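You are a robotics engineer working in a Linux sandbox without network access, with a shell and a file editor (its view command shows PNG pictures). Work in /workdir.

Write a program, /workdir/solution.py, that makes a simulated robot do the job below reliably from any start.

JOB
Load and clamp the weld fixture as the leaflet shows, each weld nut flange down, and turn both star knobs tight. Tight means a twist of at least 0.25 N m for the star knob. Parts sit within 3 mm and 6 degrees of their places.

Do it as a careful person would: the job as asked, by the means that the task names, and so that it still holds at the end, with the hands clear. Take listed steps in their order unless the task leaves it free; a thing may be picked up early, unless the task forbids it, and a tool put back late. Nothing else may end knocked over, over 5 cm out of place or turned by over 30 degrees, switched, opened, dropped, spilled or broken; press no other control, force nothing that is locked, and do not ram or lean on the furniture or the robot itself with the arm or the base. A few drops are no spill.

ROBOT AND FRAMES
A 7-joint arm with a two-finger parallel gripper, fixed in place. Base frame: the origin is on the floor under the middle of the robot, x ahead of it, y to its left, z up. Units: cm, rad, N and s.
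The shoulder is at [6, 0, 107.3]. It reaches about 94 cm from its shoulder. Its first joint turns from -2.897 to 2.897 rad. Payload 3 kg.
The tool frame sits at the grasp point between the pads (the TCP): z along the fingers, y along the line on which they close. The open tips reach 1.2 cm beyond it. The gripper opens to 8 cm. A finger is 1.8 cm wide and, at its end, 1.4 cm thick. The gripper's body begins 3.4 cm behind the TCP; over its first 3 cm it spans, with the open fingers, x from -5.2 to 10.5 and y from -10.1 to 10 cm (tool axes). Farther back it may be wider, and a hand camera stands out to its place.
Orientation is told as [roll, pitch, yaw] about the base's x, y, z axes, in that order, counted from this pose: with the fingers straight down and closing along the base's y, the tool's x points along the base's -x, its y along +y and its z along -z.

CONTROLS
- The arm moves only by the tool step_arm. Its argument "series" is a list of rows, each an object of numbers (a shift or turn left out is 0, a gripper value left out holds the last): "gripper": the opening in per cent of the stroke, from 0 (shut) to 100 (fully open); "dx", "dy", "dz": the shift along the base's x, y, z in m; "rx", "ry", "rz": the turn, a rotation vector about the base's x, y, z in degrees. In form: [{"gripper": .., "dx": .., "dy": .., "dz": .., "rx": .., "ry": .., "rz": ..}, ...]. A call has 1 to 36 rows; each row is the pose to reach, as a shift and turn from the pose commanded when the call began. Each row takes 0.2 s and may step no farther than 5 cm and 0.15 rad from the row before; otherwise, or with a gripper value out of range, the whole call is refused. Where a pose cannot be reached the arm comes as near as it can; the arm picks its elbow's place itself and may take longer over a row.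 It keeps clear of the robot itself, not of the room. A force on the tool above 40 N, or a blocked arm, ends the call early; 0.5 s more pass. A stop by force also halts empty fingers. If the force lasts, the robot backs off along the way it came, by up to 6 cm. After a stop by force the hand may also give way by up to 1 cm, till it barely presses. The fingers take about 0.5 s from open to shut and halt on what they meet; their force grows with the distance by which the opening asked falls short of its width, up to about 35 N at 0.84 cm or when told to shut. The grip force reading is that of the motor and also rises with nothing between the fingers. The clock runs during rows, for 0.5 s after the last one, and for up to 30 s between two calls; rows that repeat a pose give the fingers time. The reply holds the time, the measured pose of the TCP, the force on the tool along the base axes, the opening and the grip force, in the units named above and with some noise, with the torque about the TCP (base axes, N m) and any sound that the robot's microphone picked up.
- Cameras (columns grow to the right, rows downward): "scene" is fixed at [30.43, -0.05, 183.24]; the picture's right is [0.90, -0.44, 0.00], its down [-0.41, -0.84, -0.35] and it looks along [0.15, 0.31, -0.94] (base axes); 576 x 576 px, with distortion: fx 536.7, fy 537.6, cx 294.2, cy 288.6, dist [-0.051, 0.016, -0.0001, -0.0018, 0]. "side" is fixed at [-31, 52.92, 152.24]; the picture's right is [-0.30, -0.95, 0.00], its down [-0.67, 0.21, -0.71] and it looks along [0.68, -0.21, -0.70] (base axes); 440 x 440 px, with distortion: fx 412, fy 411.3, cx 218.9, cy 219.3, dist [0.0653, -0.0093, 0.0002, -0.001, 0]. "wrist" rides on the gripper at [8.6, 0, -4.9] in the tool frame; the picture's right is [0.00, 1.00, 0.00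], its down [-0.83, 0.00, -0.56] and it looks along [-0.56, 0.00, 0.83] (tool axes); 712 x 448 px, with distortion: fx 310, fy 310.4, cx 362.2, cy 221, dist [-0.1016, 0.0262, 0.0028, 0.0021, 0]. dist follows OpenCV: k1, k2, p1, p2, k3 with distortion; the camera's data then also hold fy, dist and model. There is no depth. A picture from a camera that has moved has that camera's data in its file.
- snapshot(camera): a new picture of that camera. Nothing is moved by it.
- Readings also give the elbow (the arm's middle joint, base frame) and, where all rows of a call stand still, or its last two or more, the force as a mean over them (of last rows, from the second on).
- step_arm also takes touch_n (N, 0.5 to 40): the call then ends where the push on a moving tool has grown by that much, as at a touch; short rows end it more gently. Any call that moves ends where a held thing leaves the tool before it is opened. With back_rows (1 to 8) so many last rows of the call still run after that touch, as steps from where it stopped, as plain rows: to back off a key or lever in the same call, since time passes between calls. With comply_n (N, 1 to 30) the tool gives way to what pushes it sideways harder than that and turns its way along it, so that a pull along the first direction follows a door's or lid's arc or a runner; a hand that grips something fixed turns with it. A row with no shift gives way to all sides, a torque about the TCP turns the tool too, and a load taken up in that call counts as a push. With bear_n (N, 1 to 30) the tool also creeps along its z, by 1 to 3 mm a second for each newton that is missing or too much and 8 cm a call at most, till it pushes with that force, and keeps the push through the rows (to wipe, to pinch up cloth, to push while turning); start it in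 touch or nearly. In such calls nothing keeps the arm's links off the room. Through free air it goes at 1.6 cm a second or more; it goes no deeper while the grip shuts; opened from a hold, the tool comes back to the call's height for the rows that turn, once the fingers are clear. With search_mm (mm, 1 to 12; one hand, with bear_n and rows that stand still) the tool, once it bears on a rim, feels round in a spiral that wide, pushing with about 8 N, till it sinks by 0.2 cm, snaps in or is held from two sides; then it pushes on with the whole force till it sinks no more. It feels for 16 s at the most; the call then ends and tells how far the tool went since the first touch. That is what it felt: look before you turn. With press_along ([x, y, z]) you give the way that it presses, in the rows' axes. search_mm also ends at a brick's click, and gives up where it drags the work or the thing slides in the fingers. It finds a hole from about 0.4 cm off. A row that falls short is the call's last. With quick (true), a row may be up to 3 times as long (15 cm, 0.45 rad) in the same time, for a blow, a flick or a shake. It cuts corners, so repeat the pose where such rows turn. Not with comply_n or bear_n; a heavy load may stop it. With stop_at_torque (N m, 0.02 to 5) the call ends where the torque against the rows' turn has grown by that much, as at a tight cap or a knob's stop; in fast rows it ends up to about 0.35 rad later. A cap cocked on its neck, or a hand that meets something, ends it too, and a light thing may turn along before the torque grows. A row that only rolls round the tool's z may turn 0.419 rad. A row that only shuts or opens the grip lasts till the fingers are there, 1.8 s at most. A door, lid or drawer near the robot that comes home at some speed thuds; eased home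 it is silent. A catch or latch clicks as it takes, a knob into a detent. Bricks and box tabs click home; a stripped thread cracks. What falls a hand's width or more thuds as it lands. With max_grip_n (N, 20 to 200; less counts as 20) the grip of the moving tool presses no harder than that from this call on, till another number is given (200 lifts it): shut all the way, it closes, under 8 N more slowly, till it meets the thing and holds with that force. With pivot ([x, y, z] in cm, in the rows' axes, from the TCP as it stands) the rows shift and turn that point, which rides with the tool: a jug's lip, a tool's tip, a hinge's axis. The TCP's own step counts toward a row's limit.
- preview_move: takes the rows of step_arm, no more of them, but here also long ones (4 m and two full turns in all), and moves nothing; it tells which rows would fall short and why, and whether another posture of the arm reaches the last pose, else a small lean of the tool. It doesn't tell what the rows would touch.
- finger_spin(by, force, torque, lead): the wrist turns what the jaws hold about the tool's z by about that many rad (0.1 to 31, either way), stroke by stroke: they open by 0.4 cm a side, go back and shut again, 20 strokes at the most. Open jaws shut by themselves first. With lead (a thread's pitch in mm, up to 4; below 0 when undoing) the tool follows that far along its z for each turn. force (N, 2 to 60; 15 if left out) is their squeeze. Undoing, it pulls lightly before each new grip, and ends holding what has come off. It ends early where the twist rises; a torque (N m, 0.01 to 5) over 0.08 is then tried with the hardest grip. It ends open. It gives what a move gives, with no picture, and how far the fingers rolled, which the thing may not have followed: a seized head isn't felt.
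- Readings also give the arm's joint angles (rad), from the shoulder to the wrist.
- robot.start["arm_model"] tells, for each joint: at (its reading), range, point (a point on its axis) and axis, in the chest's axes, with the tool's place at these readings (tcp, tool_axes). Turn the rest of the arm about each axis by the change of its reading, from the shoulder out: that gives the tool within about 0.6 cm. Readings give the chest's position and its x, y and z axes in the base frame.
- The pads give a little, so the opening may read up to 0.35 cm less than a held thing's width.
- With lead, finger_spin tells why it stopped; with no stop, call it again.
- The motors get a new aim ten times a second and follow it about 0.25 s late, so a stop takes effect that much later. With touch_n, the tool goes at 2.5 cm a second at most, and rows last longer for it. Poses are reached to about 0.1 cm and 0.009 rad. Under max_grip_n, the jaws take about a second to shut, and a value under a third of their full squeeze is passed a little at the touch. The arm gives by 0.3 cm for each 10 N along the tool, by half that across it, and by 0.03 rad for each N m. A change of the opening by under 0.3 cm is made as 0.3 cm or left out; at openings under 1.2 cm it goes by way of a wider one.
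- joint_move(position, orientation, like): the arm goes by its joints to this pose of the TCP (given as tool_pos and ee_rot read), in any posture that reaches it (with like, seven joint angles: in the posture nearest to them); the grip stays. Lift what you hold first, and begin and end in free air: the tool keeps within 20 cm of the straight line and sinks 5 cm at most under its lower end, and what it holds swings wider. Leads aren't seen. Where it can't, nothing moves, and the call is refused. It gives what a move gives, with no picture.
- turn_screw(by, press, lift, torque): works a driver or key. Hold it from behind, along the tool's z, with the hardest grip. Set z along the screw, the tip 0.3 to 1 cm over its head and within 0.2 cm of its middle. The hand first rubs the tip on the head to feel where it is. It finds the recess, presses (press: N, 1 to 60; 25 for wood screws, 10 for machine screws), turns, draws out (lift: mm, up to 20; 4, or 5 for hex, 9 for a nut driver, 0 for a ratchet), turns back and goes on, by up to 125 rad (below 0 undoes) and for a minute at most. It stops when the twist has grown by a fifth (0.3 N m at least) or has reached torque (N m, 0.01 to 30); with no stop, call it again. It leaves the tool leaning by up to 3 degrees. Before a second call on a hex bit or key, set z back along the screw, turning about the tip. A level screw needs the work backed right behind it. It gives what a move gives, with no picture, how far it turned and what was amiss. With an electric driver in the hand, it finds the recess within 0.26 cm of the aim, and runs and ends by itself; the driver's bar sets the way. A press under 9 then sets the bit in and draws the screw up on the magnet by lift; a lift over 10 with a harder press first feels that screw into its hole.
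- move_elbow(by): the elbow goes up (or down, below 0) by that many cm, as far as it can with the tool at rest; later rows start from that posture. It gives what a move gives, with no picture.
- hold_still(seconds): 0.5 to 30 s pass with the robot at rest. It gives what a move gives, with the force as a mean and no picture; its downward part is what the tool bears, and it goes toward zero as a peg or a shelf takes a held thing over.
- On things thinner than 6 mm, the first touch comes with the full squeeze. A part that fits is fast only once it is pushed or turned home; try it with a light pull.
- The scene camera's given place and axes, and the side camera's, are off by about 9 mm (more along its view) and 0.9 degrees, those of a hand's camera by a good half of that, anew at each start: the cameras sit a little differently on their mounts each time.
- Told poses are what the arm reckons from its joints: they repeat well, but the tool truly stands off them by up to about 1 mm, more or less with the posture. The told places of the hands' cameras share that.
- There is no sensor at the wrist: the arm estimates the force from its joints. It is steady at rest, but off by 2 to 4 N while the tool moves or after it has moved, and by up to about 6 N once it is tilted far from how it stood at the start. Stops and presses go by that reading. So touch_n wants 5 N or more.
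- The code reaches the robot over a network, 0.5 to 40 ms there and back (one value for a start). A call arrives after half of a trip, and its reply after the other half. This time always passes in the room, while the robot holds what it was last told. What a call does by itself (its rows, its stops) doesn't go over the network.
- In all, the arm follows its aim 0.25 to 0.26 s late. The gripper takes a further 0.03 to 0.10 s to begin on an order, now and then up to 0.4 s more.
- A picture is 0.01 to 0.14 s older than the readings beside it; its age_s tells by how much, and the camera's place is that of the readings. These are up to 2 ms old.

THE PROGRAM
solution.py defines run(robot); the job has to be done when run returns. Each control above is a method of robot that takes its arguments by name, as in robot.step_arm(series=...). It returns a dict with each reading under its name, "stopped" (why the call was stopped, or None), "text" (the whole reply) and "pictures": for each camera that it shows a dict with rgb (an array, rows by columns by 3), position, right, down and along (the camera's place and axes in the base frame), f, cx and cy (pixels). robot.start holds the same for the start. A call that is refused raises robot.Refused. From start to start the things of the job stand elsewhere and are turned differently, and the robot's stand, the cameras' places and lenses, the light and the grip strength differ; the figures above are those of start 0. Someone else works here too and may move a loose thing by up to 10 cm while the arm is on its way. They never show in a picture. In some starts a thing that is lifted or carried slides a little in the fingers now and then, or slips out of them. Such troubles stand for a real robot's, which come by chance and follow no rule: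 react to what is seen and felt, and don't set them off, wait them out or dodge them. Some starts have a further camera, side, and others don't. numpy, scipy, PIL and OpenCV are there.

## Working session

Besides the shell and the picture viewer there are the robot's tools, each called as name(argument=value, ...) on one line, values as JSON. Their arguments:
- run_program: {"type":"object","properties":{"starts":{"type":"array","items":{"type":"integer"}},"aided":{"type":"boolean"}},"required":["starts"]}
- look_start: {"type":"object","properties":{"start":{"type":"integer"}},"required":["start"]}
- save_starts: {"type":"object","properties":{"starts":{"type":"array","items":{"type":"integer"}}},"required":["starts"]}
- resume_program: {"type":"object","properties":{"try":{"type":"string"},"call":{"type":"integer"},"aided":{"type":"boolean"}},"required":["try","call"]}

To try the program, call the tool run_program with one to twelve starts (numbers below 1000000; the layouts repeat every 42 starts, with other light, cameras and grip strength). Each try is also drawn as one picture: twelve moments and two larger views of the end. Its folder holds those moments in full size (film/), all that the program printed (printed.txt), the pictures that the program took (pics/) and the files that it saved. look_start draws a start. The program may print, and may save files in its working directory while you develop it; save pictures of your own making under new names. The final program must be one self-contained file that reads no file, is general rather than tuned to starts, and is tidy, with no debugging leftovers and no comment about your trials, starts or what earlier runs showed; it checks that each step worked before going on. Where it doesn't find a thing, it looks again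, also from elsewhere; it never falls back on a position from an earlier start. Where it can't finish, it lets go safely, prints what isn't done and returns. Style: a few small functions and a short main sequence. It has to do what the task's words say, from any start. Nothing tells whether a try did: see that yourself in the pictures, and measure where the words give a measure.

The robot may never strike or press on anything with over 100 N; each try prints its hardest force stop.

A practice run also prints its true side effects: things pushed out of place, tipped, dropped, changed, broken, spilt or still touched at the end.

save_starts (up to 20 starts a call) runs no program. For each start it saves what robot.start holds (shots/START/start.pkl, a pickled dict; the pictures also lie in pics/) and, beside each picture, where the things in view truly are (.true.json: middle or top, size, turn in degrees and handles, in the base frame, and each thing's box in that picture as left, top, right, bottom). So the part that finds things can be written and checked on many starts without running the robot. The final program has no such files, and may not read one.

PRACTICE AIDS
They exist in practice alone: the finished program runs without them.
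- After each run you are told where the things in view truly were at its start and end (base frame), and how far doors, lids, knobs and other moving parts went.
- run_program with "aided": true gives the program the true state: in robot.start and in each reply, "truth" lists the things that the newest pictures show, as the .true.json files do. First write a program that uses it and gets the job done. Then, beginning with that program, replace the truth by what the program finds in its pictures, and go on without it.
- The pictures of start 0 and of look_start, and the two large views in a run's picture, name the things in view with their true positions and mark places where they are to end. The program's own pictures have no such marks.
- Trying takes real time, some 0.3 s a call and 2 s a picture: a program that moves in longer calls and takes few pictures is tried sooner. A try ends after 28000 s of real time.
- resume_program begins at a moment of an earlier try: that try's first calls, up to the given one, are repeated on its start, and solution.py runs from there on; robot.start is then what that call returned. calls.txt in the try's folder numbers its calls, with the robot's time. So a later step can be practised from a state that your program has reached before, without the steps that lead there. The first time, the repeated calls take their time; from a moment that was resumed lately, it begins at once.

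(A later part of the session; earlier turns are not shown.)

```bash
cd /workdir && cat final.sh && ./final.sh && wc solution.py && awk 'length>110' solution.py | wc -l && sed -n 1,420p solution.py
```

```text
#!/bin/sh
cd /workdir; cat src/[1-8]*.py | grep -v -E '^\s*(log|mark)\(|# DEV$' > solution.py
python -c "import solution" && wc -l solution.py && ! grep -n -E '\blog\(|mark\(' solution.py | grep -v np.log
1502 solution.py
 1502  9703 73280 solution.py
45
"""Load and clamp the weld fixture as its leaflet shows.

Every thing has a small solid model (cm). Colours tell roughly where it is, and the model's
edges are then fitted to the hand camera's picture. Poses are 4x4 matrices in the base frame.
"""
import contextlib
import copy
import itertools
from dataclasses import dataclass
from functools import cache, cached_property

import cv2
import numpy as np
from scipy.ndimage import gaussian_filter
from scipy.optimize import least_squares
from scipy.spatial import ConvexHull, KDTree
from scipy.spatial.transform import Rotation

inv, norm, PI = np.linalg.inv, np.linalg.norm, np.pi
SIDES, UP = (-1, 1), np.array([0, 0, 1.0])
BENCH, PLATE = 74.0, 1.25           # heights of the bench top, and of the fixture's plate over it
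SHOULDER = np.array([6, 0, 107.3])
CHANCE = np.random.default_rng(0)


# ---------------------------------------------------------------- geometry

def pose(shift=(0, 0, 0), turn=(0, 0, 0)):
    T = np.eye(4)
    T[:3, :3], T[:3, 3] = Rotation.from_rotvec(turn).as_matrix(), shift
    return T


def spin(angle):
    return pose(turn=(0, 0, angle))


def rise(height):
    return pose((0, 0, height))


def tipping(a, b):
    """The shortest turn that takes the direction a to b."""
    axis = np.cross(a, b) + (1e-9, 0, 0)
    return pose(turn=axis / norm(axis) * np.arctan2(norm(axis), np.dot(a, b)))


def turn_of(T):
    return Rotation.from_matrix(T[:3, :3]).as_rotvec()


def apply(T, points):
    return np.asarray(points) @ T[:3, :3].T + T[:3, 3]


def apart(A, B, points):
    """How far the points go, at the most, between two poses."""
    return norm(apply(A, points) - apply(B, points), axis=1).max()


def standing(T, points, clearance=0.0):
    """The pose, moved up or down till the lowest of the points is that far over the bench."""
    return rise(BENCH + clearance - apply(T, points)[:, 2].min()) @ T


def box(xs, ys, zs):
    return np.array(list(itertools.product(xs, ys, zs)), float)


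def bar(xs, profile):
    return np.array([(x, y, z) for x in xs for y, z in profile], float)


def lathe(x, y, *profile, n=20):
    """A round body about an upright axis, from (radius, height) pairs."""
    a = np.arange(n) * 2 * PI / n
    return np.vstack([np.c_[x + r * np.cos(a), y + r * np.sin(a), np.full(n, z)] for r, z in profile])


def edge_samples(a, b, normals):
    """Rows of point, direction, the two faces' normals and length, along the edge from a to b."""
    length = norm(b - a)
    n = max(1, round(length / (0.25 if length < 10 else 0.5)))
    return [np.r_[a + (b - a) * (k + 0.5) / n, (b - a) / length, normals, length / n] for k in range(n)]


class Shape:
    """A union of convex solids, each given by its corners, with the rims of its holes."""

    def __init__(self, solids, rims=()):
        self.solids, self.planes, edges, skin = solids, [], [], []
        for points in solids:
            hull, grain = ConvexHull(points), np.clip(np.ptp(points, axis=0).max() / 30, 0.3, 1.5)
            self.planes.append(np.unique(hull.equations.round(4), axis=0))
            for i, corners in enumerate(hull.simplices):
                a, b, c = points[corners]
                n, m = int(norm(b - a) / grain) + 2, int(norm(c - a) / grain) + 2
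                skin += [a + s * (b - a) + t * (c - a)
                         for s in np.linspace(0, 1, n) for t in np.linspace(0, 1, m) if s + t < 1.001]
                for k, j in enumerate(hull.neighbors[i]):
                    normals = hull.equations[[i, j], :3]
                    if i < j and normals[0] @ normals[1] < 0.9999:
                        edges += edge_samples(*points[np.delete(corners, k)], normals.ravel())
        edges = np.array(edges)
        across = 0.02 * (edges[:, 6:9] - edges[:, 9:12])
        edges = list(edges[~(self.holds(edges[:, :3] + across) | self.holds(edges[:, :3] - across))])
        for rim in rims:
            for a, b in zip(rim, np.roll(rim, 1, axis=0)):
                edges += edge_samples(a, b, [0, 0, 1, 0, 0, -1])
        self.edges = np.array(edges)
        self.corners = np.vstack(solids)
        self.bounds = np.array([[self.corners.min(0), self.corners.max(0)]])
        self.middle = self.bounds[0].mean(0)
        self.radius = norm(self.corners - self.middle, axis=1).max()
        skin = np.vstack([self.edges[:, :3], skin])
        self.skin = skin[np.unique(np.round(skin / 0.25), axis=0, return_index=True)[1]]

    @cached_property
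    def hull(self):
        """The outward normals of the convex hull's faces, and the faces' distances from the centre of mass."""
        mass = np.average([points.mean(0) for points in self.solids], 0, [ConvexHull(p).volume for p in self.solids])
        planes = np.unique(ConvexHull(self.corners - mass).equations.round(4), axis=0)
        return planes[:, :3], -planes[:, 3]

    def settled(self, up):
        """Which of its directions is up once the shape, let go with this one up, has come to rest."""
        normals, distances = self.hull
        follows = np.argmax(normals @ normals.T / distances, axis=1)
        face = np.argmin(up @ normals.T / distances, axis=-1)
        for _ in range(8):
            face = follows[face]
        return -normals[face]

    def holds(self, points):
        inside, low, high = np.zeros(len(points), bool), points.min(0), points.max(0)
        for corners, p in zip(self.solids, self.planes):
            if np.all(corners.min(0) < high) and np.all(corners.max(0) > low):
                inside |= (points @ p[:, :3].T + p[:, 3]).max(1) < -1e-3
        return inside

    def hides(self, points, eye):
        hidden = np.zeros(len(points), bool)
        for p in self.planes:
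            start = points @ p[:, :3].T + p[:, 3] + 0.02
            slope = (eye - points) @ p[:, :3].T + 1e-9
            t = -start / slope
            hidden |= np.where(slope < 0, t, 0).max(1).clip(0) < np.where(slope > 0, t, 1).min(1)
        return hidden

    def outline(self, eye):
        """The silhouette and the sharp edges, as seen from eye."""
        e = self.edges
        faces = [np.sum(e[:, k:k + 3] * (eye - e[:, :3]), axis=1) > 0 for k in (6, 9)]
        sharp = np.sum(e[:, 6:9] * e[:, 9:12], axis=1) < 0.6
        e = e[(faces[0] != faces[1]) | (faces[0] & sharp)]
        return e[~self.hides(e[:, :3], eye)]


# ---------------------------------------------------------------- the things
# The fixture's frame lies on the bench under the pocket: x along the rail, y toward the studs.

def channel(length, height):
    return ([bar((-length, length), [(-2.08, 1.15), (2.08, 1.15), (1.96, height), (-1.96, height)])]
            + [box((-length, length), (s * 1.86, s * 2.08), (0, 1.15)) for s in SIDES])


def fixture_half(s):
    return [box((s * 2.07, s * 9.1), (-1.5, 1.5), (1.25, 3.9)),
            box((s * 9.1, s * 11.5), (-1.5, 1.5), (1.25, 3.5)),
            box((s * 11.5, s * 14.2), (-1.5, 1.5), (1.25, 3.9)),
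            box((-2.03, 2.03), (s * 1.56, s * 1.9), (1.25, 1.88)),
            box((s * 3.8, s * 7.8), (-5.8, -3), (1.25, 2.4)),
            box((s * 11.4, s * 14.2), (5.8, 7.6), (1.25, 4.1)),
            lathe(s * 12.8, 4.2, (0.4, 1.25), (0.4, 6.25), (0.3, 6.45), n=12),
            *[box((s * x, s * (x + 0.3)), (5.8, 7.6), (4.1, 4.8)) for x in (11.4, 13.9)],
            *[lathe(s * x, 0, (0.41, 3.9), (0.41, 5.45), (0.2, 5.7), n=12) for x in (4.3, 7.3)],
            *[lathe(s * x, -4, (0.3, 2.4), (0.3, 3.45), (0.18, 3.65), n=12) for x in (4.9, 6.7)],
            *[lathe(s * x, y, (0.6, 1.25), (0.6, 1.85), n=12) for x, y in ((14.8, -6.4), (9.5, 7))]]


SHAPES = {
    "fixture": Shape([box((-16, 16), (-7.6, 8.4), (0, 1.25)), box((-3, 3), (-6.9, -5.62), (1.25, 1.28)),
                      *fixture_half(-1), *fixture_half(1)],
                     [lathe(s * 10.3, 0, (0.63, 3.5)) for s in SIDES]),
    "holder": Shape([box((-30.8, -21.4), (3.25, 7.65), (0, 0.6))]
                    + [lathe(x, 5.45, (1.1, 0.6), (1.1, 2)) for x in (-28.25, -23.95)]),
    "leaflet": Shape([bar((-21, 21), [(0, 0), (0, 0.4), (15.8, 27.8), (15.8, 0)])]),
    "pin": Shape([lathe(0, 0, (0.58, 0), (0.58, 1.73)), lathe(0, 0, (0.98, 1.73), (0.98, 2.12)),
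                  lathe(0, 0, (0.58, 2.12), (0.58, 4.26), (0.2, 4.98))]),
    "block": Shape([box((-1.97, 1.97), (-1.48, 1.48), (0, 2.57)),
                    lathe(0, 0, (0.4, 2.57), (0.4, 3.78), (0.2, 4.02), n=12)]),
    "pillar": Shape([bar((-14.2, 14.2), [(-1.78, 1.72), (1.78, 1.72), (1.68, 1.88), (-1.68, 1.88)])]
                    + [box((-14.2, 14.2), (s * 1.58, s * 1.78), (0, 1.72)) for s in SIDES]
                    + [box((-14.2, 14.2), (s * 1.78, s * 2.8), (0, 0.2)) for s in SIDES],
                    [lathe(x, 0, (0.63 if abs(x) > 10 else 0.46, 1.88))
                     for x in (-10.3, -7.3, -4.3, 0, 4.3, 7.3, 10.3)]),
    "doubler": Shape(channel(3, 1.35), [lathe(s * 1.5, 0, (0.44, z)) for s in SIDES for z in (1.15, 1.35)]),
    "nut": Shape([lathe(0, 0, (1.09, 0), (1.09, 0.2)), lathe(0, 0, (0.99, 0.2), (0.99, 1), n=6)],
                 [lathe(0, 0, (0.44, z)) for z in (0, 1)]),
    "bracket": Shape(channel(1.7, 1.33) + [box((-1.39, 1.39), (1.88, 2.08), (1.33, 3.8))],
                     [lathe(0, 0, (0.44, z)) for z in (1.15, 1.33)]),
    "cleat": Shape([box((-1.8, 1.8), (-1.6, 1.75), (0, 0.22)), box((-1.8, 1.8), (-1.6, -1.38), (0.22, 2.4))]
                   + [bar((s * 1.6, s * 1.8), [(-1.38, 0.22), (0.85, 0.22), (-1.38, 2.22)]) for s in SIDES],
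                   [lathe(s * 0.9, 0, (0.36, z)) for s in SIDES for z in (0, 0.22)]),
    "strap": Shape([bar((-1, 1), [(-5.38, 0), (3, 0), (3, 1.2), (-3.55, 1.2), (-5.38, 0.5)])],
                   [lathe(0, 0, (0.47, z)) for z in (0, 1.2)]),
    "knob": Shape([lathe(0, 0, (0.85, 0), (0.85, 0.98)), lathe(0, 0, (1.66, 0.98), (1.66, 1.89), (0.6, 2.1))]
                  + [apply(spin(k * PI / 3), np.vstack([lathe(s * 1.28, 0, (0.7, 0.98), (0.7, 1.91), n=12)
                                                        for s in SIDES])) for k in range(3)],
                  [lathe(0, 0, (0.42, z)) for z in (0, 2.1)]),
}


@dataclass(eq=False)
class Thing:
    kind: str
    pose: np.ndarray
    loose: bool = True

    @property
    def shape(self):
        return SHAPES[self.kind]

    @property
    def middle(self):
        return apply(self.pose, self.shape.middle)

    @property
    def solids(self):
        return [apply(self.pose, points) for points in self.shape.solids]


def buried(shape, T, things):
    """The share of a shape's skin that would lie inside the fixed things, were it a little over T."""
    points = apply(rise(0.15) @ T, shape.skin)
    return sum(thing.shape.holds(apply(inv(thing.pose), points)).mean() for thing in things if not thing.loose)


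def hand_boxes(opening):
    """Lower and upper corners of boxes round the fingers, gripper, camera and wrist (tool frame)."""
    y = opening / 2
    fingers = [np.sort([(-w, s * y, z0), (w, s * (y + t), z1)], axis=0)
               for s in SIDES for w, t, z0, z1 in ((0.92, 1.42, -0.4, 1.2), (1.1, 2.7, -3.4, -0.4))]
    return np.array(fingers + [[(-3.2, -10.4, -12), (3.2, 10.4, -3.4)], [(3, -2.2, -11), (10.8, 2.2, -3.4)],
                               [(-5.25, -3, -10), (-3, 3, -4.4)], [(-5.8, -5.8, -16), (5.8, 5.8, -10)],
                               [(-7.5, -7.5, -30), (7.5, 7.5, -16)]])


def hand_corners(opening):
    return hand_boxes(opening)[:, box((0, 1), (0, 1), (0, 1)).astype(int), range(3)].reshape(-1, 3)


# ---------------------------------------------------------------- pictures

LENS = np.array([[0, -0.8275, -0.5614, 8.6], [1, 0, 0, 0], [0, -0.5614, 0.8275, -4.9], [0, 0, 0, 1]])


class View:
    """A picture with its camera. mount is how the camera truly sits against its told pose."""

    def __init__(self, picture, mount=np.eye(4), opening=None):
        self.told = np.eye(4)
        self.told[:3] = np.transpose([picture[k] for k in ("right", "down", "along", "position")])
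        self.camera = self.told @ mount
        self.tool = self.told @ inv(LENS)
        self.focal = np.array([picture["f"], picture.get("fy", picture["f"])])
        self.centre = np.array([picture["cx"], picture["cy"]])
        self.dist = np.array(picture.get("dist", np.zeros(5)), float)
        self.rgb = picture["rgb"]
        self.tone = cv2.GaussianBlur(np.sqrt(self.rgb.astype(np.float32) + 8), (0, 0), 0.6)
        self.free = np.pad(np.ones(np.subtract(self.rgb.shape[:2], 8), np.uint8), 4)
        for corners in [] if opening is None else hand_boxes(opening)[:4]:
            self.paint(self.free, [apply(self.tool, box(*corners.T))], 0)

    def project(self, points):
        p = apply(inv(self.camera), points)
        x, y = (p[:, :2] / p[:, 2:].clip(0.5)).clip(-1.8, 1.8).T
        k1, k2, p1, p2, k3 = self.dist
        r = x * x + y * y
        gain = 1 + r * (k1 + r * (k2 + r * k3))
        return np.c_[x * gain + 2 * p1 * x * y + p2 * (r + 2 * x * x),
                     y * gain + 2 * p2 * x * y + p1 * (r + 2 * y * y)] * self.focal + self.centre

    def on_level(self, pixels, z):
        """Where the pixels' rays meet the level z."""
        bent = (np.reshape(pixels, (-1, 1, 2)) - self.centre) / self.focal
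        rays = np.insert(cv2.undistortPoints(bent, np.eye(3), self.dist)[:, 0], 2, 1, axis=1)
        rays, eye = rays @ self.camera[:3, :3].T, self.camera[:3, 3]
        return eye + rays * (z - eye[2]) / rays[:, 2:].clip(None, -0.01)

    def paint(self, mask, solids, value=1):
        for points in solids:
            cv2.fillConvexPoly(mask, cv2.convexHull(self.project(points).round().astype(np.int32)), value)
        return mask

    def shows(self, points):
        return lookup(self.free, self.project(points)) > 0

    def edges(self, shape, T, others=()):
        """The shape's edges that the picture can show, in the base frame: points, directions, lengths."""
        eye = self.camera[:3, 3]
        e = shape.outline(apply(inv(T), eye))
        points = apply(T, e[:, :3])
        keep = self.shows(points)
        for other in others:
            back = inv(other.pose)
            keep[keep] = ~other.shape.hides(apply(back, points[keep]), apply(back, eye))
        return points[keep], e[keep, 3:6] @ T[:3, :3].T, e[keep, 12]

    @cached_property
    def colours(self):
        """Which pixels have each of the parts' colours, judged against the bench."""
        r, g, b = np.moveaxis(np.log(cv2.GaussianBlur(self.rgb.astype(np.float32), (0, 0), 1) + 6), 2, 0)
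        bench = (abs(r - g) < 0.2) & (b - g < -0.03) & (b - g > -0.4) & (g > 4) & (self.free > 0)
        red, blue, light = (c - np.median(c[bench]) if bench.any() else c for c in (r - g, b - g, g))
        return {"steel": (red > -0.48) & (red < 0.05) & ((blue - red > 0.14) | (light < -1) | (g > 5.52)),
                "brass": blue < -0.25, "copper": (red > 0.2) & (red < 0.62) & (blue > -0.42) & (blue < 0.05),
                "red": (red > 0.6) & (blue > -0.4), "bench": (abs(red) < 0.1) & (abs(blue) < 0.1) & (r < 5.54),
                "teal": (r - g < -0.4) & (b - g > -0.08) & (b - g < 0.32) & (g > 3.5)}

    @cached_property
    def edge_maps(self):
        """For eight directions, how well each pixel lies on an edge that faces that way."""
        gx, gy = (cv2.Sobel(self.tone, -1, *d, scale=1 / 8) for d in ((1, 0), (0, 1)))
        slopes = [norm(gx * np.cos(a) + gy * np.sin(a), axis=2) for a in np.arange(8, dtype=np.float32) * PI / 8]
        maps = ((slopes[k] - slopes[k - 4]).clip(0, 0.8) * self.free for k in range(8))
        return [cv2.convertScaleAbs(cv2.GaussianBlur(edges, (0, 0), 1.3), alpha=300) for edges in maps]

    def edge_offsets(self, pixels, normals, blur):
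        """How far along each normal the nearest clear edge lies (px), and how clear it is (0 to 1)."""
        steps = np.arange(-int(6 * blur) - 4, int(6 * blur) + 5) / 2
        at = (pixels[:, None] + steps[:, None] * normals[:, None]).astype(np.float32)
        line = cv2.remap(self.tone, at, None, cv2.INTER_CUBIC, borderMode=cv2.BORDER_REPLICATE)
        slope = norm(line[:, 2:] - line[:, :-2], axis=2)
        before, here, after, steps = slope[:, :-2], slope[:, 1:-1], slope[:, 2:], steps[2:-2]
        peaks = here * ((here > before) & (here >= after))
        best = np.arange(len(at)), np.argmax(peaks.clip(0, 2) * np.exp(-0.5 * (steps / blur) ** 2), axis=1)
        bend = (before + after - 2 * here)[best].clip(None, -1e-3)
        offsets = steps[best[1]] + ((before - after)[best] / bend / 4).clip(-0.3, 0.3)
        return offsets, (peaks[best] - 0.2).clip(0, 1)


def lookup(image, pixels):
    """The image's values at the pixels; 0 outside it."""
    u, v = np.moveaxis(np.round(pixels).astype(int), -1, 0)
    height, width = image.shape[:2]
    return image[v.clip(0, height - 1), u.clip(0, width - 1)] * ((u >= 0) & (u < width) & (v >= 0) & (v < height))


def normals_in(view, points, directions):
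    """The edges' pixels, their normals, and the pixels per cm along them."""
    pixels = view.project(points)
    along = (view.project(points + 0.01 * directions) - pixels) * 100
    scale = norm(along, axis=1) + 1e-6
    return pixels, along[:, ::-1] * [-1, 1] / scale[:, None], scale


def fit(views, shape, start, slack, others=(), axes=np.eye(4), blurs=(3, 3, 2, 1.5, 1, 1)):
    """Move a shape till its edges meet those in the pictures; gives the pose and the share of edges met.

    slack is how far it may be expected to shift (cm) and turn (rad), along the given axes.
    """
    frame = pose(apply(start, shape.middle), turn_of(axes))
    state, T, stiffness = np.zeros(6), start, 1 / np.square(slack)
    for blur in blurs:
        A, b, met, total = np.diag(stiffness), -stiffness * state, 0, 1
        for view in views:
            points, directions, lengths = view.edges(shape, T, others)
            if len(points) < 12:
                continue
            pixels, normals, scale = normals_in(view, points, directions)
            offsets, clear = view.edge_offsets(pixels, normals, blur)
            size = (lengths * scale).clip(0, 4) / 4
            weight = size * clear / (1 + (offsets / (0.6 * blur)) ** 2) / blur ** 2
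            arms = points - apply(T, shape.middle)
            moves = [*frame[:3, :3].T, *[np.cross(axis, arms) for axis in frame[:3, :3].T]]
            J = 1e3 * np.array([np.sum((view.project(points + 1e-3 * m) - pixels) * normals, axis=1) for m in moves])
            A, b = A + J * weight @ J.T, b + J * weight @ offsets
            met, total = met + np.sum(size * clear * np.exp(-0.5 * offsets ** 2)), total + size.sum()
        state = state + np.linalg.solve(A, b)
        T = frame @ pose(state[:3], state[3:]) @ inv(frame) @ start
    return T, met / total


def slide(views, shape, T, reach, others=(), heights=(0,)):
    """Shift a shape by up to reach (cm), and by one of the heights, to where its edges match best.

    Gives the match and the pose.
    """
    steps = np.linspace(-reach, reach, 2 * int(reach / 0.1) + 1)
    shifts = np.stack(np.meshgrid(steps, steps, heights), axis=-1).reshape(-1, 3)
    total = -3e-4 * norm(shifts, axis=1)
    for view in views:
        points, directions, lengths = view.edges(shape, T, others)
        if len(points) < 12:
            continue
        pixels, normals, scale = normals_in(view, points, directions)
        bins = np.round(np.arctan2(normals[:, 1], normals[:, 0]) * 8 / PI).astype(int) % 8
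        moves = shifts @ (view.project(points.mean(0) + np.eye(3)) - view.project(points.mean(0) - np.eye(3))) / 2
        r = np.ceil(abs(moves).max(0)).astype(int)
        match = np.zeros(2 * r[::-1] + 1, np.float32)
        for (u, v), k, weight in zip(pixels, bins, lengths * scale / np.sum(lengths * scale)):
            patch = cv2.getRectSubPix(view.edge_maps[k], match.shape[::-1], (u, v), patchType=cv2.CV_32F)
            cv2.scaleAdd(patch, weight, match, match)
        total += lookup(match, moves + r)
    return total.max(), pose(shifts[total.argmax()]) @ T


def plate_poses(view):
    """The two ways in which the fixture could stand on the largest teal patch within reach."""
    teal = cv2.morphologyEx(view.colours["teal"].astype(np.uint8), cv2.MORPH_OPEN, np.ones((3, 3)))
    labels = cv2.connectedComponents(cv2.dilate(teal, np.ones((9, 9))))[1][teal > 0]
    if len(labels) < 100:
        return []
    points = view.on_level(np.argwhere(teal)[:, ::-1], BENCH + 1.2)[:, :2]
    near = norm(points - SHOULDER[:2], axis=1) < 85
    if near.sum() < 100:
        return []
    middle, size, angle = cv2.minAreaRect(points[labels == np.bincount(labels[near]).argmax()].astype(np.float32))
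    if not 10 < max(size) < 45:
```

```bash
cd /workdir && awk 'length>120' solution.py | wc -l && sed -n 420,900p solution.py
```

```text
0
    if not 10 < max(size) < 45:
        return []
    yaw = np.radians(angle + 90 * (size[1] > size[0]))
    return [pose((*middle, BENCH), (0, 0, yaw + k * PI)) @ pose((0, -0.4, 0)) for k in (0, 1)]


def calibrate(sightings):
    """The camera's mount and the fixture's pose that agree best with sightings: (view, pose before its camera)."""
    marks = box((-14, -7, 0, 7, 14), (-6, 0, 7), (1, 4))
    shown = [(view, marks[view.shows(apply(view.camera @ seen, marks))], seen) for view, seen in sightings]

    def unpack(x):
        return pose(x[:3], x[3:6]), pose((*x[6:8], BENCH + x[8]), (0, 0, x[9]))

    def errors(x):
        mount, fixture = unpack(x)
        off = [apply(inv(view.told @ mount) @ fixture, points) - apply(seen, points) for view, points, seen in shown]
        return np.r_[np.vstack(off).ravel() / 0.25, x[:3] / 0.4, x[3:6] / 0.012, x[8] / 0.06]

    first = sightings[0][0].told @ sightings[0][1]
    return unpack(least_squares(errors, np.r_[np.zeros(6), first[:2, 3], 0, turn_of(first)[2]], loss="soft_l1").x)


# ---------------------------------------------------------------- finding things

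KINDS = {"steel": ("pillar", "doubler", "cleat", "pin"), "brass": ("strap", "bracket", "nut"),
         "copper": ("block",), "red": ("knob",)}
COLOUR = {kind: colour for colour, kinds in KINDS.items() for kind in kinds}
PERIOD = dict(pillar=PI, doubler=PI, block=PI, nut=PI / 3, knob=PI / 3, pin=PI / 12,
              strap=2 * PI, bracket=2 * PI, cleat=2 * PI)       # turns that leave a part as it was
GRID = np.dstack(np.meshgrid(np.arange(-64, 64, 0.4), np.arange(-36, 36, 0.4), 0)).reshape(-1, 3)
GRID_SIZE = (180, 320)
FLAT = (1, 1, 0.05, 0.005, 0.005, 0.3)                          # the slack of a part that stays as it lies
ASKEW = (1, 1, 0.4, 0.2, 0.2, 0.3)                              # and of one that may lie any way


def covered(view, solids, margin):
    return cv2.dilate(view.paint(np.zeros_like(view.free), solids), np.ones((2 * margin + 1,) * 2)) > 0


def confusing(things, colour, level):
    """The things' solids that could hide a part at this level, or be taken for one of this colour."""
    return [points for thing in things for k, points in enumerate(thing.solids) if points[:, 2].max() > level
            or COLOUR.get(thing.kind, "steel") == colour and (thing.kind, k) != ("fixture", 0)]


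def coloured(views, colour, points, known):
    """Which of the points, all on one level, have the colour where no known thing accounts for it."""
    hits = seen = 0
    for view in views:
        rest = (view.free > 0) & ~covered(view, confusing(known, colour, points[:, 2].max(initial=0) - 0.1), 3)
        pixels = view.project(points)
        hits, seen = hits + lookup(view.colours[colour] & rest, pixels), seen + lookup(rest, pixels)
    return (hits > 0.65 * seen) & (hits >= min(2, len(views)))


def bench_top(views, known):
    """Which cells of the grid round the fixture lie on the bench."""
    cells = coloured(views, "bench", apply(known[0].pose, GRID), known).reshape(GRID_SIZE).astype(np.uint8)
    cells = cv2.morphologyEx(cells, cv2.MORPH_OPEN, np.ones((5, 5)))
    labels = cv2.connectedComponents(cells)[1]
    hull = cv2.convexHull(np.argwhere(labels == np.bincount(labels[cells > 0]).argmax())[:, ::-1])
    return cv2.erode(cv2.fillConvexPoly(np.zeros_like(cells), hull, 1), np.ones((7, 7))).ravel() > 0


def on_plate(fixture, point):
    return np.all(abs(apply(inv(fixture.pose), point)[:2]) < (16, 8))


def on_bench(fixture, top, points):
    return lookup(top.reshape(GRID_SIZE), (apply(inv(fixture.pose), points) - GRID[0])[:, :2] / 0.4).all()


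def likeness(views, thing, others):
    """How well a thing's edges and colour match the pictures (0 to 1)."""
    scores = []
    for view in views:
        T, edges = fit([view], thing.shape, thing.pose, (0.1, 0.1, 0.05, 0.005, 0.005, 0.02), others, blurs=(2, 1, 1))
        here, colour = Thing(thing.kind, T).solids, view.colours[COLOUR[thing.kind]]
        rest = (view.free > 0) & ~covered(view, confusing(others, COLOUR[thing.kind], thing.middle[2]), 2)
        ground = view.colours["bench"] | view.colours["teal"]
        inside = np.maximum(colour, 0.7 * ~ground)[covered(view, here, 0) & rest]
        outside = colour[covered(view, here, 7) & ~covered(view, here, 3) & rest]
        fill, spill = (inside.sum() + 7) / (len(inside) + 10), outside.sum() / (len(outside) + 10)
        scores.append(edges * min(fill + 0.1, 1) * (1 - spill))
    return np.mean(scores)


def unexplained(view, known):
    """A copy of the view that is blind along the known things' edges."""
    lines = np.zeros_like(view.free)
    for thing in known:
        u, v = view.project(view.edges(thing.shape, thing.pose)[0]).round().astype(int).T
        lines[v, u] = 1
    rest = copy.copy(view)
    rest.colours, rest.free = view.colours, view.free * (cv2.dilate(lines, np.ones((5, 5))) == 0)
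    rest.edge_maps = [edges * rest.free for edges in view.edge_maps]
    return rest


@cache
def attitudes(kind):
    """Directions of a part that may be up: upright, then those of its other rests, then slanted ones."""
    shape, found = SHAPES[kind], [UP]
    turns = np.array([spin(a)[:3, :3] for a in np.arange(0, 2 * PI - 0.01, PERIOD[kind])])
    slanted = [(spin(k * PI / 4) @ pose(turn=(slant, 0, 0)))[:3, 2]
               for slant in (0.45, 0.9, 1.3, 1.75, 2.2, 2.7) for k in range(8)]
    for up in [*shape.settled(-shape.hull[0]), *slanted]:
        if np.max(turns @ up @ np.transpose(found)) < 0.96:
            found.append(up)
    return found


def unsunk(T, shape):
    """The pose, raised where it would have the shape inside the bench."""
    return max(T, standing(T, shape.corners, -0.05), key=lambda T: T[2, 3])


def placings(kind, up, seed, yaw):
    """Poses of a part with one of its directions up and its middle at the seed, turned every way."""
    shape = SHAPES[kind]
    for turn in np.arange(0, PERIOD[kind] if up[2] > 0.99 else 2 * PI, PI if kind == "pillar" else PI / 8):
        for shift in (-9, 0, 9) if kind == "pillar" else (0,):
            T = pose(seed) @ spin(yaw + turn) @ pose((shift, 0, 0)) @ tipping(up, UP) @ pose(-shape.middle)
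            yield unsunk(T, shape)


def lookalikes(thing):
    """The part's pose, and those that are easily taken for it: the pillar looks much the same further along."""
    return [thing.pose @ pose((x, 0, 0)) for x in (np.arange(-9, 10, 1.5) if thing.kind == "pillar" else [0])]


def leading(scored, count):
    return sorted(scored, key=lambda item: -item[0])[:count]


def identify(views, kind, seed, yaw, others, tumbled):
    """The pose in which a part of this kind explains the pictures round the seed best, with its score."""
    shape = SHAPES[kind]

    def credit(T):
        """Less than 1 for a pose that is deeper in the fixture than the part's holes and shank explain."""
        return np.clip(1 - 4 * (buried(shape, T, others) - (0.45 if kind == "pin" else 0.1)), 0.1, 1)

    def matches(up, seed, heights):
        for T in placings(kind, up, seed, yaw):
            floor = (standing(T, shape.corners) - T)[2, 3]
            match, T = slide(views, shape, T, 1.2 + shape.radius / 4, others, np.unique(np.maximum(heights, floor)))
            yield match * np.sqrt(credit(T)), T

    def fitted(start, slack, blurs=(3, 2, 1.5, 1)):
        thing = Thing(kind, unsunk(fit(views, shape, start, slack, others, blurs=blurs)[0], shape))
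        return likeness(views, thing, others) * credit(thing.pose) + 0.015 * (slack is FLAT), thing

    def polished(best):
        for nudge in CHANCE.normal(0, (0.2, 0.2, 0.1, 0.05, 0.05, 0.12), (24, 6)):
            start = pose(best[1].middle + nudge[:3], nudge[3:]) @ pose(-best[1].middle) @ best[1].pose
            best = max(best, fitted(start, ASKEW, (1.5, 1.5, 1)), key=lambda f: f[0])
        return best

    found = [fitted(T, FLAT) for _, T in leading(matches(UP, (*seed[:2], BENCH), [0]), 5)]
    if tumbled or kind == "pin":
        starts = [start for up in attitudes(kind) for start in leading(matches(up, seed, np.arange(-9, 10) / 4), 3)]
        askew = [fitted(T, ASKEW) for _, T in leading(starts, 20)]
        found += [polished(best) for best in leading(askew, 2) if best[0] > 0.25]
    for _ in range(2):
        found += [fitted(slide(views, shape, T, 0.8, others)[1], FLAT if T[2, 2] > 0.999 else ASKEW)
                  for T in lookalikes(leading(found, 1)[0][1])]
    return leading(found, 1)[0]


def thickest(cells, untried, least):
    """Which cells make up the ridge of the thickest patch."""
    mask = cv2.morphologyEx(cells.reshape(GRID_SIZE).astype(np.uint8), cv2.MORPH_CLOSE, np.ones((5, 5)))
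    depth = cv2.distanceTransform(mask * untried.reshape(GRID_SIZE), cv2.DIST_L2, 5)
    labels = cv2.connectedComponents((depth > max(0.7 * depth.max(), least)).astype(np.uint8))[1].ravel()
    return (labels == labels[depth.argmax()]) & (labels > 0)


def seeds(views, things, colour, height, area):
    """Points on a level, each with a yaw, where a part of the colour may lie. On the rail, steel doesn't stand out."""
    F = things[0].pose
    points, todo, untried = apply(F @ rise(height), GRID), area.copy(), area.copy()
    for _ in range(16):
        todo[todo] = coloured(views, colour, points[todo], things)
        ridge = thickest(todo, untried, 1.2 if height < 3 else 0.5)
        if not ridge.any():
            break
        seed = points[ridge].mean(0)
        untried &= ~ridge & (norm(points - seed, axis=1) > 1.2)
        x, y, _ = np.linalg.svd(points[ridge] - seed, full_matrices=False)[2][0]
        yield seed, np.arctan2(y, x)
    if colour == "steel" and height > 4:
        for seed in apply(F, box((0, -6, 6, -3, 3, -9, 9, -12, 12), [0], [height])):
            if all(view.shows([seed])[0] for view in views):
                yield seed, turn_of(F)[2]


def explain(views, things, kinds, seed, yaw, tumbled):
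    """The part, of one of the kinds, that matches the nearest views of the seed best, with its score."""
    around = seed + box((-2.5, 2.5), (-2.5, 2.5), (0, 2))
    near = sorted(views, key=lambda v: norm(v.camera[:3, 3] - seed) - 80 * v.shows(around).mean())[:3]
    others = [thing for thing in things if norm(thing.middle - seed) < thing.shape.radius + 18]
    near = [unexplained(view, others) for view in [v for v in near if v.shows([seed])[0]] or near]
    score, thing = leading([identify(near, kind, seed, yaw, others, tumbled) for kind in kinds], 1)[0]
    return score * (Space(others).gap(thing.pose, thing.shape.bounds) < 1.5), thing


def find_parts(views, known, wanted, top, point=None, least=0.45):
    """Look for the wanted parts among what the known things don't explain: upright on the bench top or,
    if a point is given, lying any way round it. A poor match over the fixture waits for a better one."""
    things, wanted, doubtful, tumbled = list(known), list(wanted), [], point is not None
    area = top & (norm((apply(known[0].pose, GRID) - point)[:, :2], axis=1) < 22) if tumbled else top

    def accept(thing):
        things.append(thing)
        wanted.remove(thing.kind)

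    for height, colour in itertools.product((0.6, 1.8, 3.2, 4.8) if tumbled else (0.6, 1.8, 3.2), KINDS):
        spots = seeds(views, things, colour, height, area)
        while (kinds := [kind for kind in KINDS[colour] if kind in wanted]) and (spot := next(spots, None)):
            score, thing = explain(views, things, kinds, *spot, tumbled)
            if tumbled and least < score < 0.7 and on_plate(known[0], thing.middle):
                doubtful.append((score, thing))
                if score > 0.5:
                    break
            elif score > (0.45 if on_bench(known[0], top, thing.middle + box((-3, 3), (-3, 3), [0])) else 0.55):
                accept(thing)
    for _, thing in leading(doubtful, len(doubtful)):
        if thing.kind in wanted and all(norm(thing.middle - other.middle) > 3 for other in things[len(known):]):
            accept(thing)
    return things[len(known):]


def find_leaflet(views, fixture):
    shape = SHAPES["leaflet"]
    starts = [slide(views[:1], shape, fixture.pose @ pose((x, y, 0), (0, 0, yaw)), 3, [fixture])
              for x in range(-20, 21, 4) for y in range(8, 29, 4) for yaw in (-0.09, 0, 0.09)]
    fits = [fit(views, shape, T, (3, 3, 0.05, 0.002, 0.002, 0.1), [fixture], blurs=(6, 3, 2, 1.5))
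            for _, T in leading(starts, 8)]
    return Thing("leaflet", max(fits, key=lambda f: f[1])[0], loose=False)


# ---------------------------------------------------------------- the arm

DOWN = pose(turn=(0, PI, 0))        # fingers straight down, closing along y


class Setback(Exception):
    """A step didn't go as it should."""


class Stuck(Exception):
    """The job can't be taken any further."""


def need(ok, otherwise):
    if not ok:
        raise Setback(otherwise)


def bearing(point):
    return np.arctan2(point[1] - SHOULDER[1], point[0] - SHOULDER[0])


def wrist_turn(T):
    """A tool pose's yaw against its bearing, in the range that the last joint covers."""
    M = T @ DOWN
    return (np.arctan2(M[1, 0] - M[0, 1], M[0, 0] + M[1, 1]) - bearing(T[:3, 3]) + 0.75 * PI) % (2 * PI) - 0.75 * PI


def leeway(T):
    """How far the wrist stays inside what the arm can stretch and fold to, with the tool at T (cm)."""
    wrist = apply(T, (0, 0, -20.7)) - SHOULDER
    x, y, z = wrist @ T[:3, :3]
    return min(71.6 - np.hypot(np.hypot(x, y) - 8.8, z), norm(wrist[:2]) - 31)


def outward(T):
    """The level direction from the shoulder to T."""
    return np.array([np.cos(bearing(T[:3, 3])), np.sin(bearing(T[:3, 3])), 0])


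def radius(point):
    return norm((point - SHOULDER)[..., :2], axis=-1)


def between(A, B, step):
    """Tool poses from A to B in a straight line, turning the way that the wrist allows."""
    ends = []
    for T in (A, B):
        yaw = wrist_turn(T) + bearing(T[:3, 3])
        ends.append(np.r_[T[:3, 3], turn_of(T @ DOWN @ spin(-yaw)), yaw])
    change = ends[1] - ends[0]
    n = int(max(norm(change[:3]) / step, norm(change[3:]) / 0.13)) + 1
    return [pose(x[:3], x[3:6]) @ spin(x[6]) @ DOWN for x in np.linspace(*ends, n + 1)[1:]]


def facing(target, distance, yaw, lean):
    """The tool pose from which the hand camera looks at a point; lean makes its view more oblique."""
    T = pose(target) @ spin(yaw) @ pose(turn=(0, -lean, 0)) @ DOWN
    return T @ pose(-apply(LENS, (0, 0, distance)))


class Arm:
    """pose is where the tool is; aim is where it has been told to be, which the rows count from."""

    def __init__(self, robot):
        self.robot, self.mount = robot, np.eye(4)
        self.note(robot.start)
        self.aim = self.pose

    def note(self, reply):
        self.reply, self.opening = reply, reply["gripper_width"]
        self.pose = pose(reply["tool_pos"], Rotation.from_euler("xyz", reply["ee_rot"]).as_rotvec()) @ DOWN

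    @property
    def twisted(self):
        """Whether the shoulder or the wrist has swung far round from the usual posture."""
        return abs(self.reply["joint angles"][2]) > 1.4 or abs(self.reply["joint angles"][4]) > 2.2

    def call(self, control, **arguments):
        try:
            self.note(control(**arguments))
        except self.robot.Refused as refusal:
            raise Setback(f"a move was refused ({refusal})") from None

    def send(self, path, opening=None, **options):
        """One call through the poses; tells whether the tool got to the last one unstopped."""
        steps = [np.r_[(T - self.aim)[:3, 3] / 100, np.degrees(turn_of(T @ inv(self.aim)))] for T in path]
        rows = [dict(zip(("dx", "dy", "dz", "rx", "ry", "rz"), step.tolist())) for step in steps]
        if opening is not None:
            rows[0]["gripper"] = float(np.clip(opening / 8 * 100, 0, 100))
        self.call(self.robot.step_arm, series=rows, **options)
        done = not self.reply["stopped"] and apart(path[-1], self.pose, 5 * np.eye(3)) < 0.7
        self.aim = path[-1] if done and "bear_n" not in options else self.pose
        return done

    def move(self, *goals, opening=None, step=4.0, **options):
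        """Go through the poses in straight lines; tells whether the tool got to the last one unstopped."""
        path = [T for A, B in zip((self.aim, *goals), goals) if not np.allclose(A, B) for T in between(A, B, step)]
        while path:
            turns = np.cumsum([norm(turn_of(B @ inv(A))) for A, B in zip([self.aim] + path, path[:36])])
            n = np.sum(turns < 2.9)
            if not self.send(path[:n], opening, **options):
                return False
            if not options:
                self.aim = between(self.aim, self.pose, norm((self.aim - self.pose)[:3, 3]) / 2.5 + 1e-9)[0]
                if 0.5 < abs(self.reply["joint angles"][2]) < 1.6:
                    self.call(self.robot.move_elbow, by=20)
            path = path[n:]
        return True

    def untwist(self, T):
        """Go by the joints to a pose in free air, ending in the usual posture."""
        self.call(self.robot.joint_move, position=T[:3, 3].tolist(),
                  orientation=Rotation.from_matrix((T @ DOWN)[:3, :3]).as_euler("xyz").tolist(),
                  like=[float(bearing(T[:3, 3])), 0, 0, 2.2, 0, 1, -float(wrist_turn(T))])
        self.aim = self.pose

    def grip(self, opening, force=200):
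        return self.send([self.aim], opening, max_grip_n=force)

    def look(self):
        return View(self.robot.snapshot(camera="wrist")["pictures"]["wrist"], self.mount, self.opening)


# ---------------------------------------------------------------- planning

# Where a part is held for loading: the angle about its axis at which the jaws close (degrees), its width, the TCP.
GRIPS = {
    "pin": [(a, 1.16, (0, 0, 3.5)) for a in range(0, 180, 15)],
    "block": [(90, 2.96, (0, 0, 2.7)), (0, 3.94, (0, 0, 2.7))],
    "pillar": [(90, 3.56, (0, 0, 1.75))],
    "doubler": [(90, 4.16, (0, 0, 1.7)), (0, 6, (0, 0, 1.5))],
    "nut": [(a, 1.72, (0, 0, 1.5)) for a in (30, 90, 150)],
    "bracket": [(90, 4.16, (0, 0, 1.5)), (0, 3.4, (0, 0, 1.5))],
    "cleat": [(0, 3.6, (0, -0.7, 1.5))],
    "strap": [(0, 2, (0, y, 1.5)) for y in (-1.1, -0.3, -1.9)],
    "knob": [(a, 3.4, (0, 0, 2)) for a in (30, 90, 150)],
}
KNOB_CLEAR = 4.6                    # the opening at which the jaws pass a knob's lobes
# Directions in the tool's frame that may be up when a part is let go, by lean and by roll.
TILTS = np.array([[(np.sin(lean) * np.cos(roll), np.sin(roll), -np.cos(lean) * np.cos(roll))
                   for lean in np.arange(-6, 17) / 10] for roll in np.arange(-3, 4) / 10])


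@dataclass(eq=False)
class Grasp:
    tool: np.ndarray                # the tool's pose in the part's frame as the jaws come
    held: np.ndarray                # the part's pose in the tool's frame once they have shut
    width: float
    opening: float
    cost: float


class Space:
    """Tells how near the hand, and what it holds, come to the things."""

    def __init__(self, things):
        clouds = [apply(thing.pose, thing.shape.skin) for thing in things]
        self.clouds = [(cloud, cloud.min(0) - 2, cloud.max(0) + 2) for cloud in clouds]
        self.things = things

    def gap(self, T, boxes):
        """The least distance of boxes that ride on T to any thing (2 cm at the most) or, tripled, to the bench."""
        middles, halves = boxes.mean(1), (boxes[:, 1] - boxes[:, 0]) / 2
        centres, spans = apply(T, middles), halves @ abs(T[:3, :3].T)
        least = min(2, 3 * ((centres - spans)[:, 2].min() - BENCH))
        for cloud, low, high in self.clouds:
            near = np.all((centres + spans > low) & (centres - spans < high), axis=1)
            points = (cloud - T[:3, 3]) @ T[:3, :3] if near.any() else None
            for middle, half in zip(middles[near], halves[near]):
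                least = min(least, np.sqrt((np.square((abs(points - middle) - half).clip(0)) @ np.ones(3)).min()))
        return least

    def room(self, path, opening, held=None):
        """The least gap along the tool poses."""
        least, hand = 2, hand_boxes(opening)
        for T in reversed(path):
            least = min(least, self.gap(T, hand), self.gap(T @ held.pose, held.shape.bounds) if held else 2)
            if least <= 0:
                break
        return least


def lifted(T, height):
    """The tool pose raised within the plane between its jaws."""
    return pose(height * (UP - T[2, 1] * T[:3, 1])) @ T


def above(T, height):
    """Tool poses from so much higher down to T."""
    return [lifted(T, h) for h in np.linspace(height, 0, int(height) + 1)]


def lean_of(T):
    return np.arccos(np.clip(-T[2, 2], -1, 1))


def strain(T):
    """How far the tool leans out past the forearm, which is apt to flip the wrist."""
    return max(T[:3, 2] @ outward(T) - max(radius(T[:3, 3]) - 35, 5) / 80, 0)


def usable(T, strained=0):
    """Whether the arm's joints allow a tool pose."""
    return -1.9 < wrist_turn(T) < 3.5 and strain(T) <= strained and leeway(T) > 0 and leeway(lifted(T, 5)) > 0


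def square_grasps(kind):
    """The grasps by which a part is loaded; a pin may be taken at a slant."""
    leans = np.arange(-5, 6) / 10 if kind == "pin" else [0]
    for (angle, width, point), side, lean, play in itertools.product(GRIPS[kind], SIDES, leans, (1.2, 0.6)):
        tool = pose(point) @ spin(np.radians(angle + 90 * side)) @ pose(turn=(0, lean, 0)) @ DOWN
        cost = 3 * abs(lean) + (1.2 - play) / 2 + 0.3 * norm((SHAPES[kind].middle - point)[:2])
        yield Grasp(tool, inv(tool), width, width + play, cost)


def between_jaws(skin, T):
    """The points, in the tool's frame, that the jaws sweep as they shut."""
    points = (skin - T[:3, 3]) @ T[:3, :3]
    return points[(abs(points[:, 0]) < 1.05) & (points[:, 2] < 1.3)]


def bite(points, askew):
    """How far inside their rims the pads meet the points, as they come and once shut, and how broadly (cm)."""
    def depth(points):
        return np.minimum(0.92 - abs(points[:, 0]), 1.2 - points[:, 2])

    left, right = (points[s * points[:, 1] > np.max(s * points[:, 1]) - 0.04] for s in SIDES)
    opposite = norm(left[:, None, ::2] - right[:, ::2], axis=2) < 0.2
    coming = min(depth(side @ askew[:3, :3]).max() for side in (left, right))
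    shut = np.max(opposite * np.minimum(depth(left)[:, None], depth(right)))
    return min(coming, shut), min(np.ptp(side, axis=0).max() for side in (left, right))


def rough_grasp(thing, skin, square, askew, play):
    """A grasp for a part however it lies, or None. Jaws that come askew square the part up as they shut."""
    floor = BENCH + PLATE * (skin[:, 2].min() > BENCH + PLATE - 0.25)
    square = rise(max(0, floor + 0.2 - apply(square @ askew, hand_corners(3))[:, 2].min())) @ square
```

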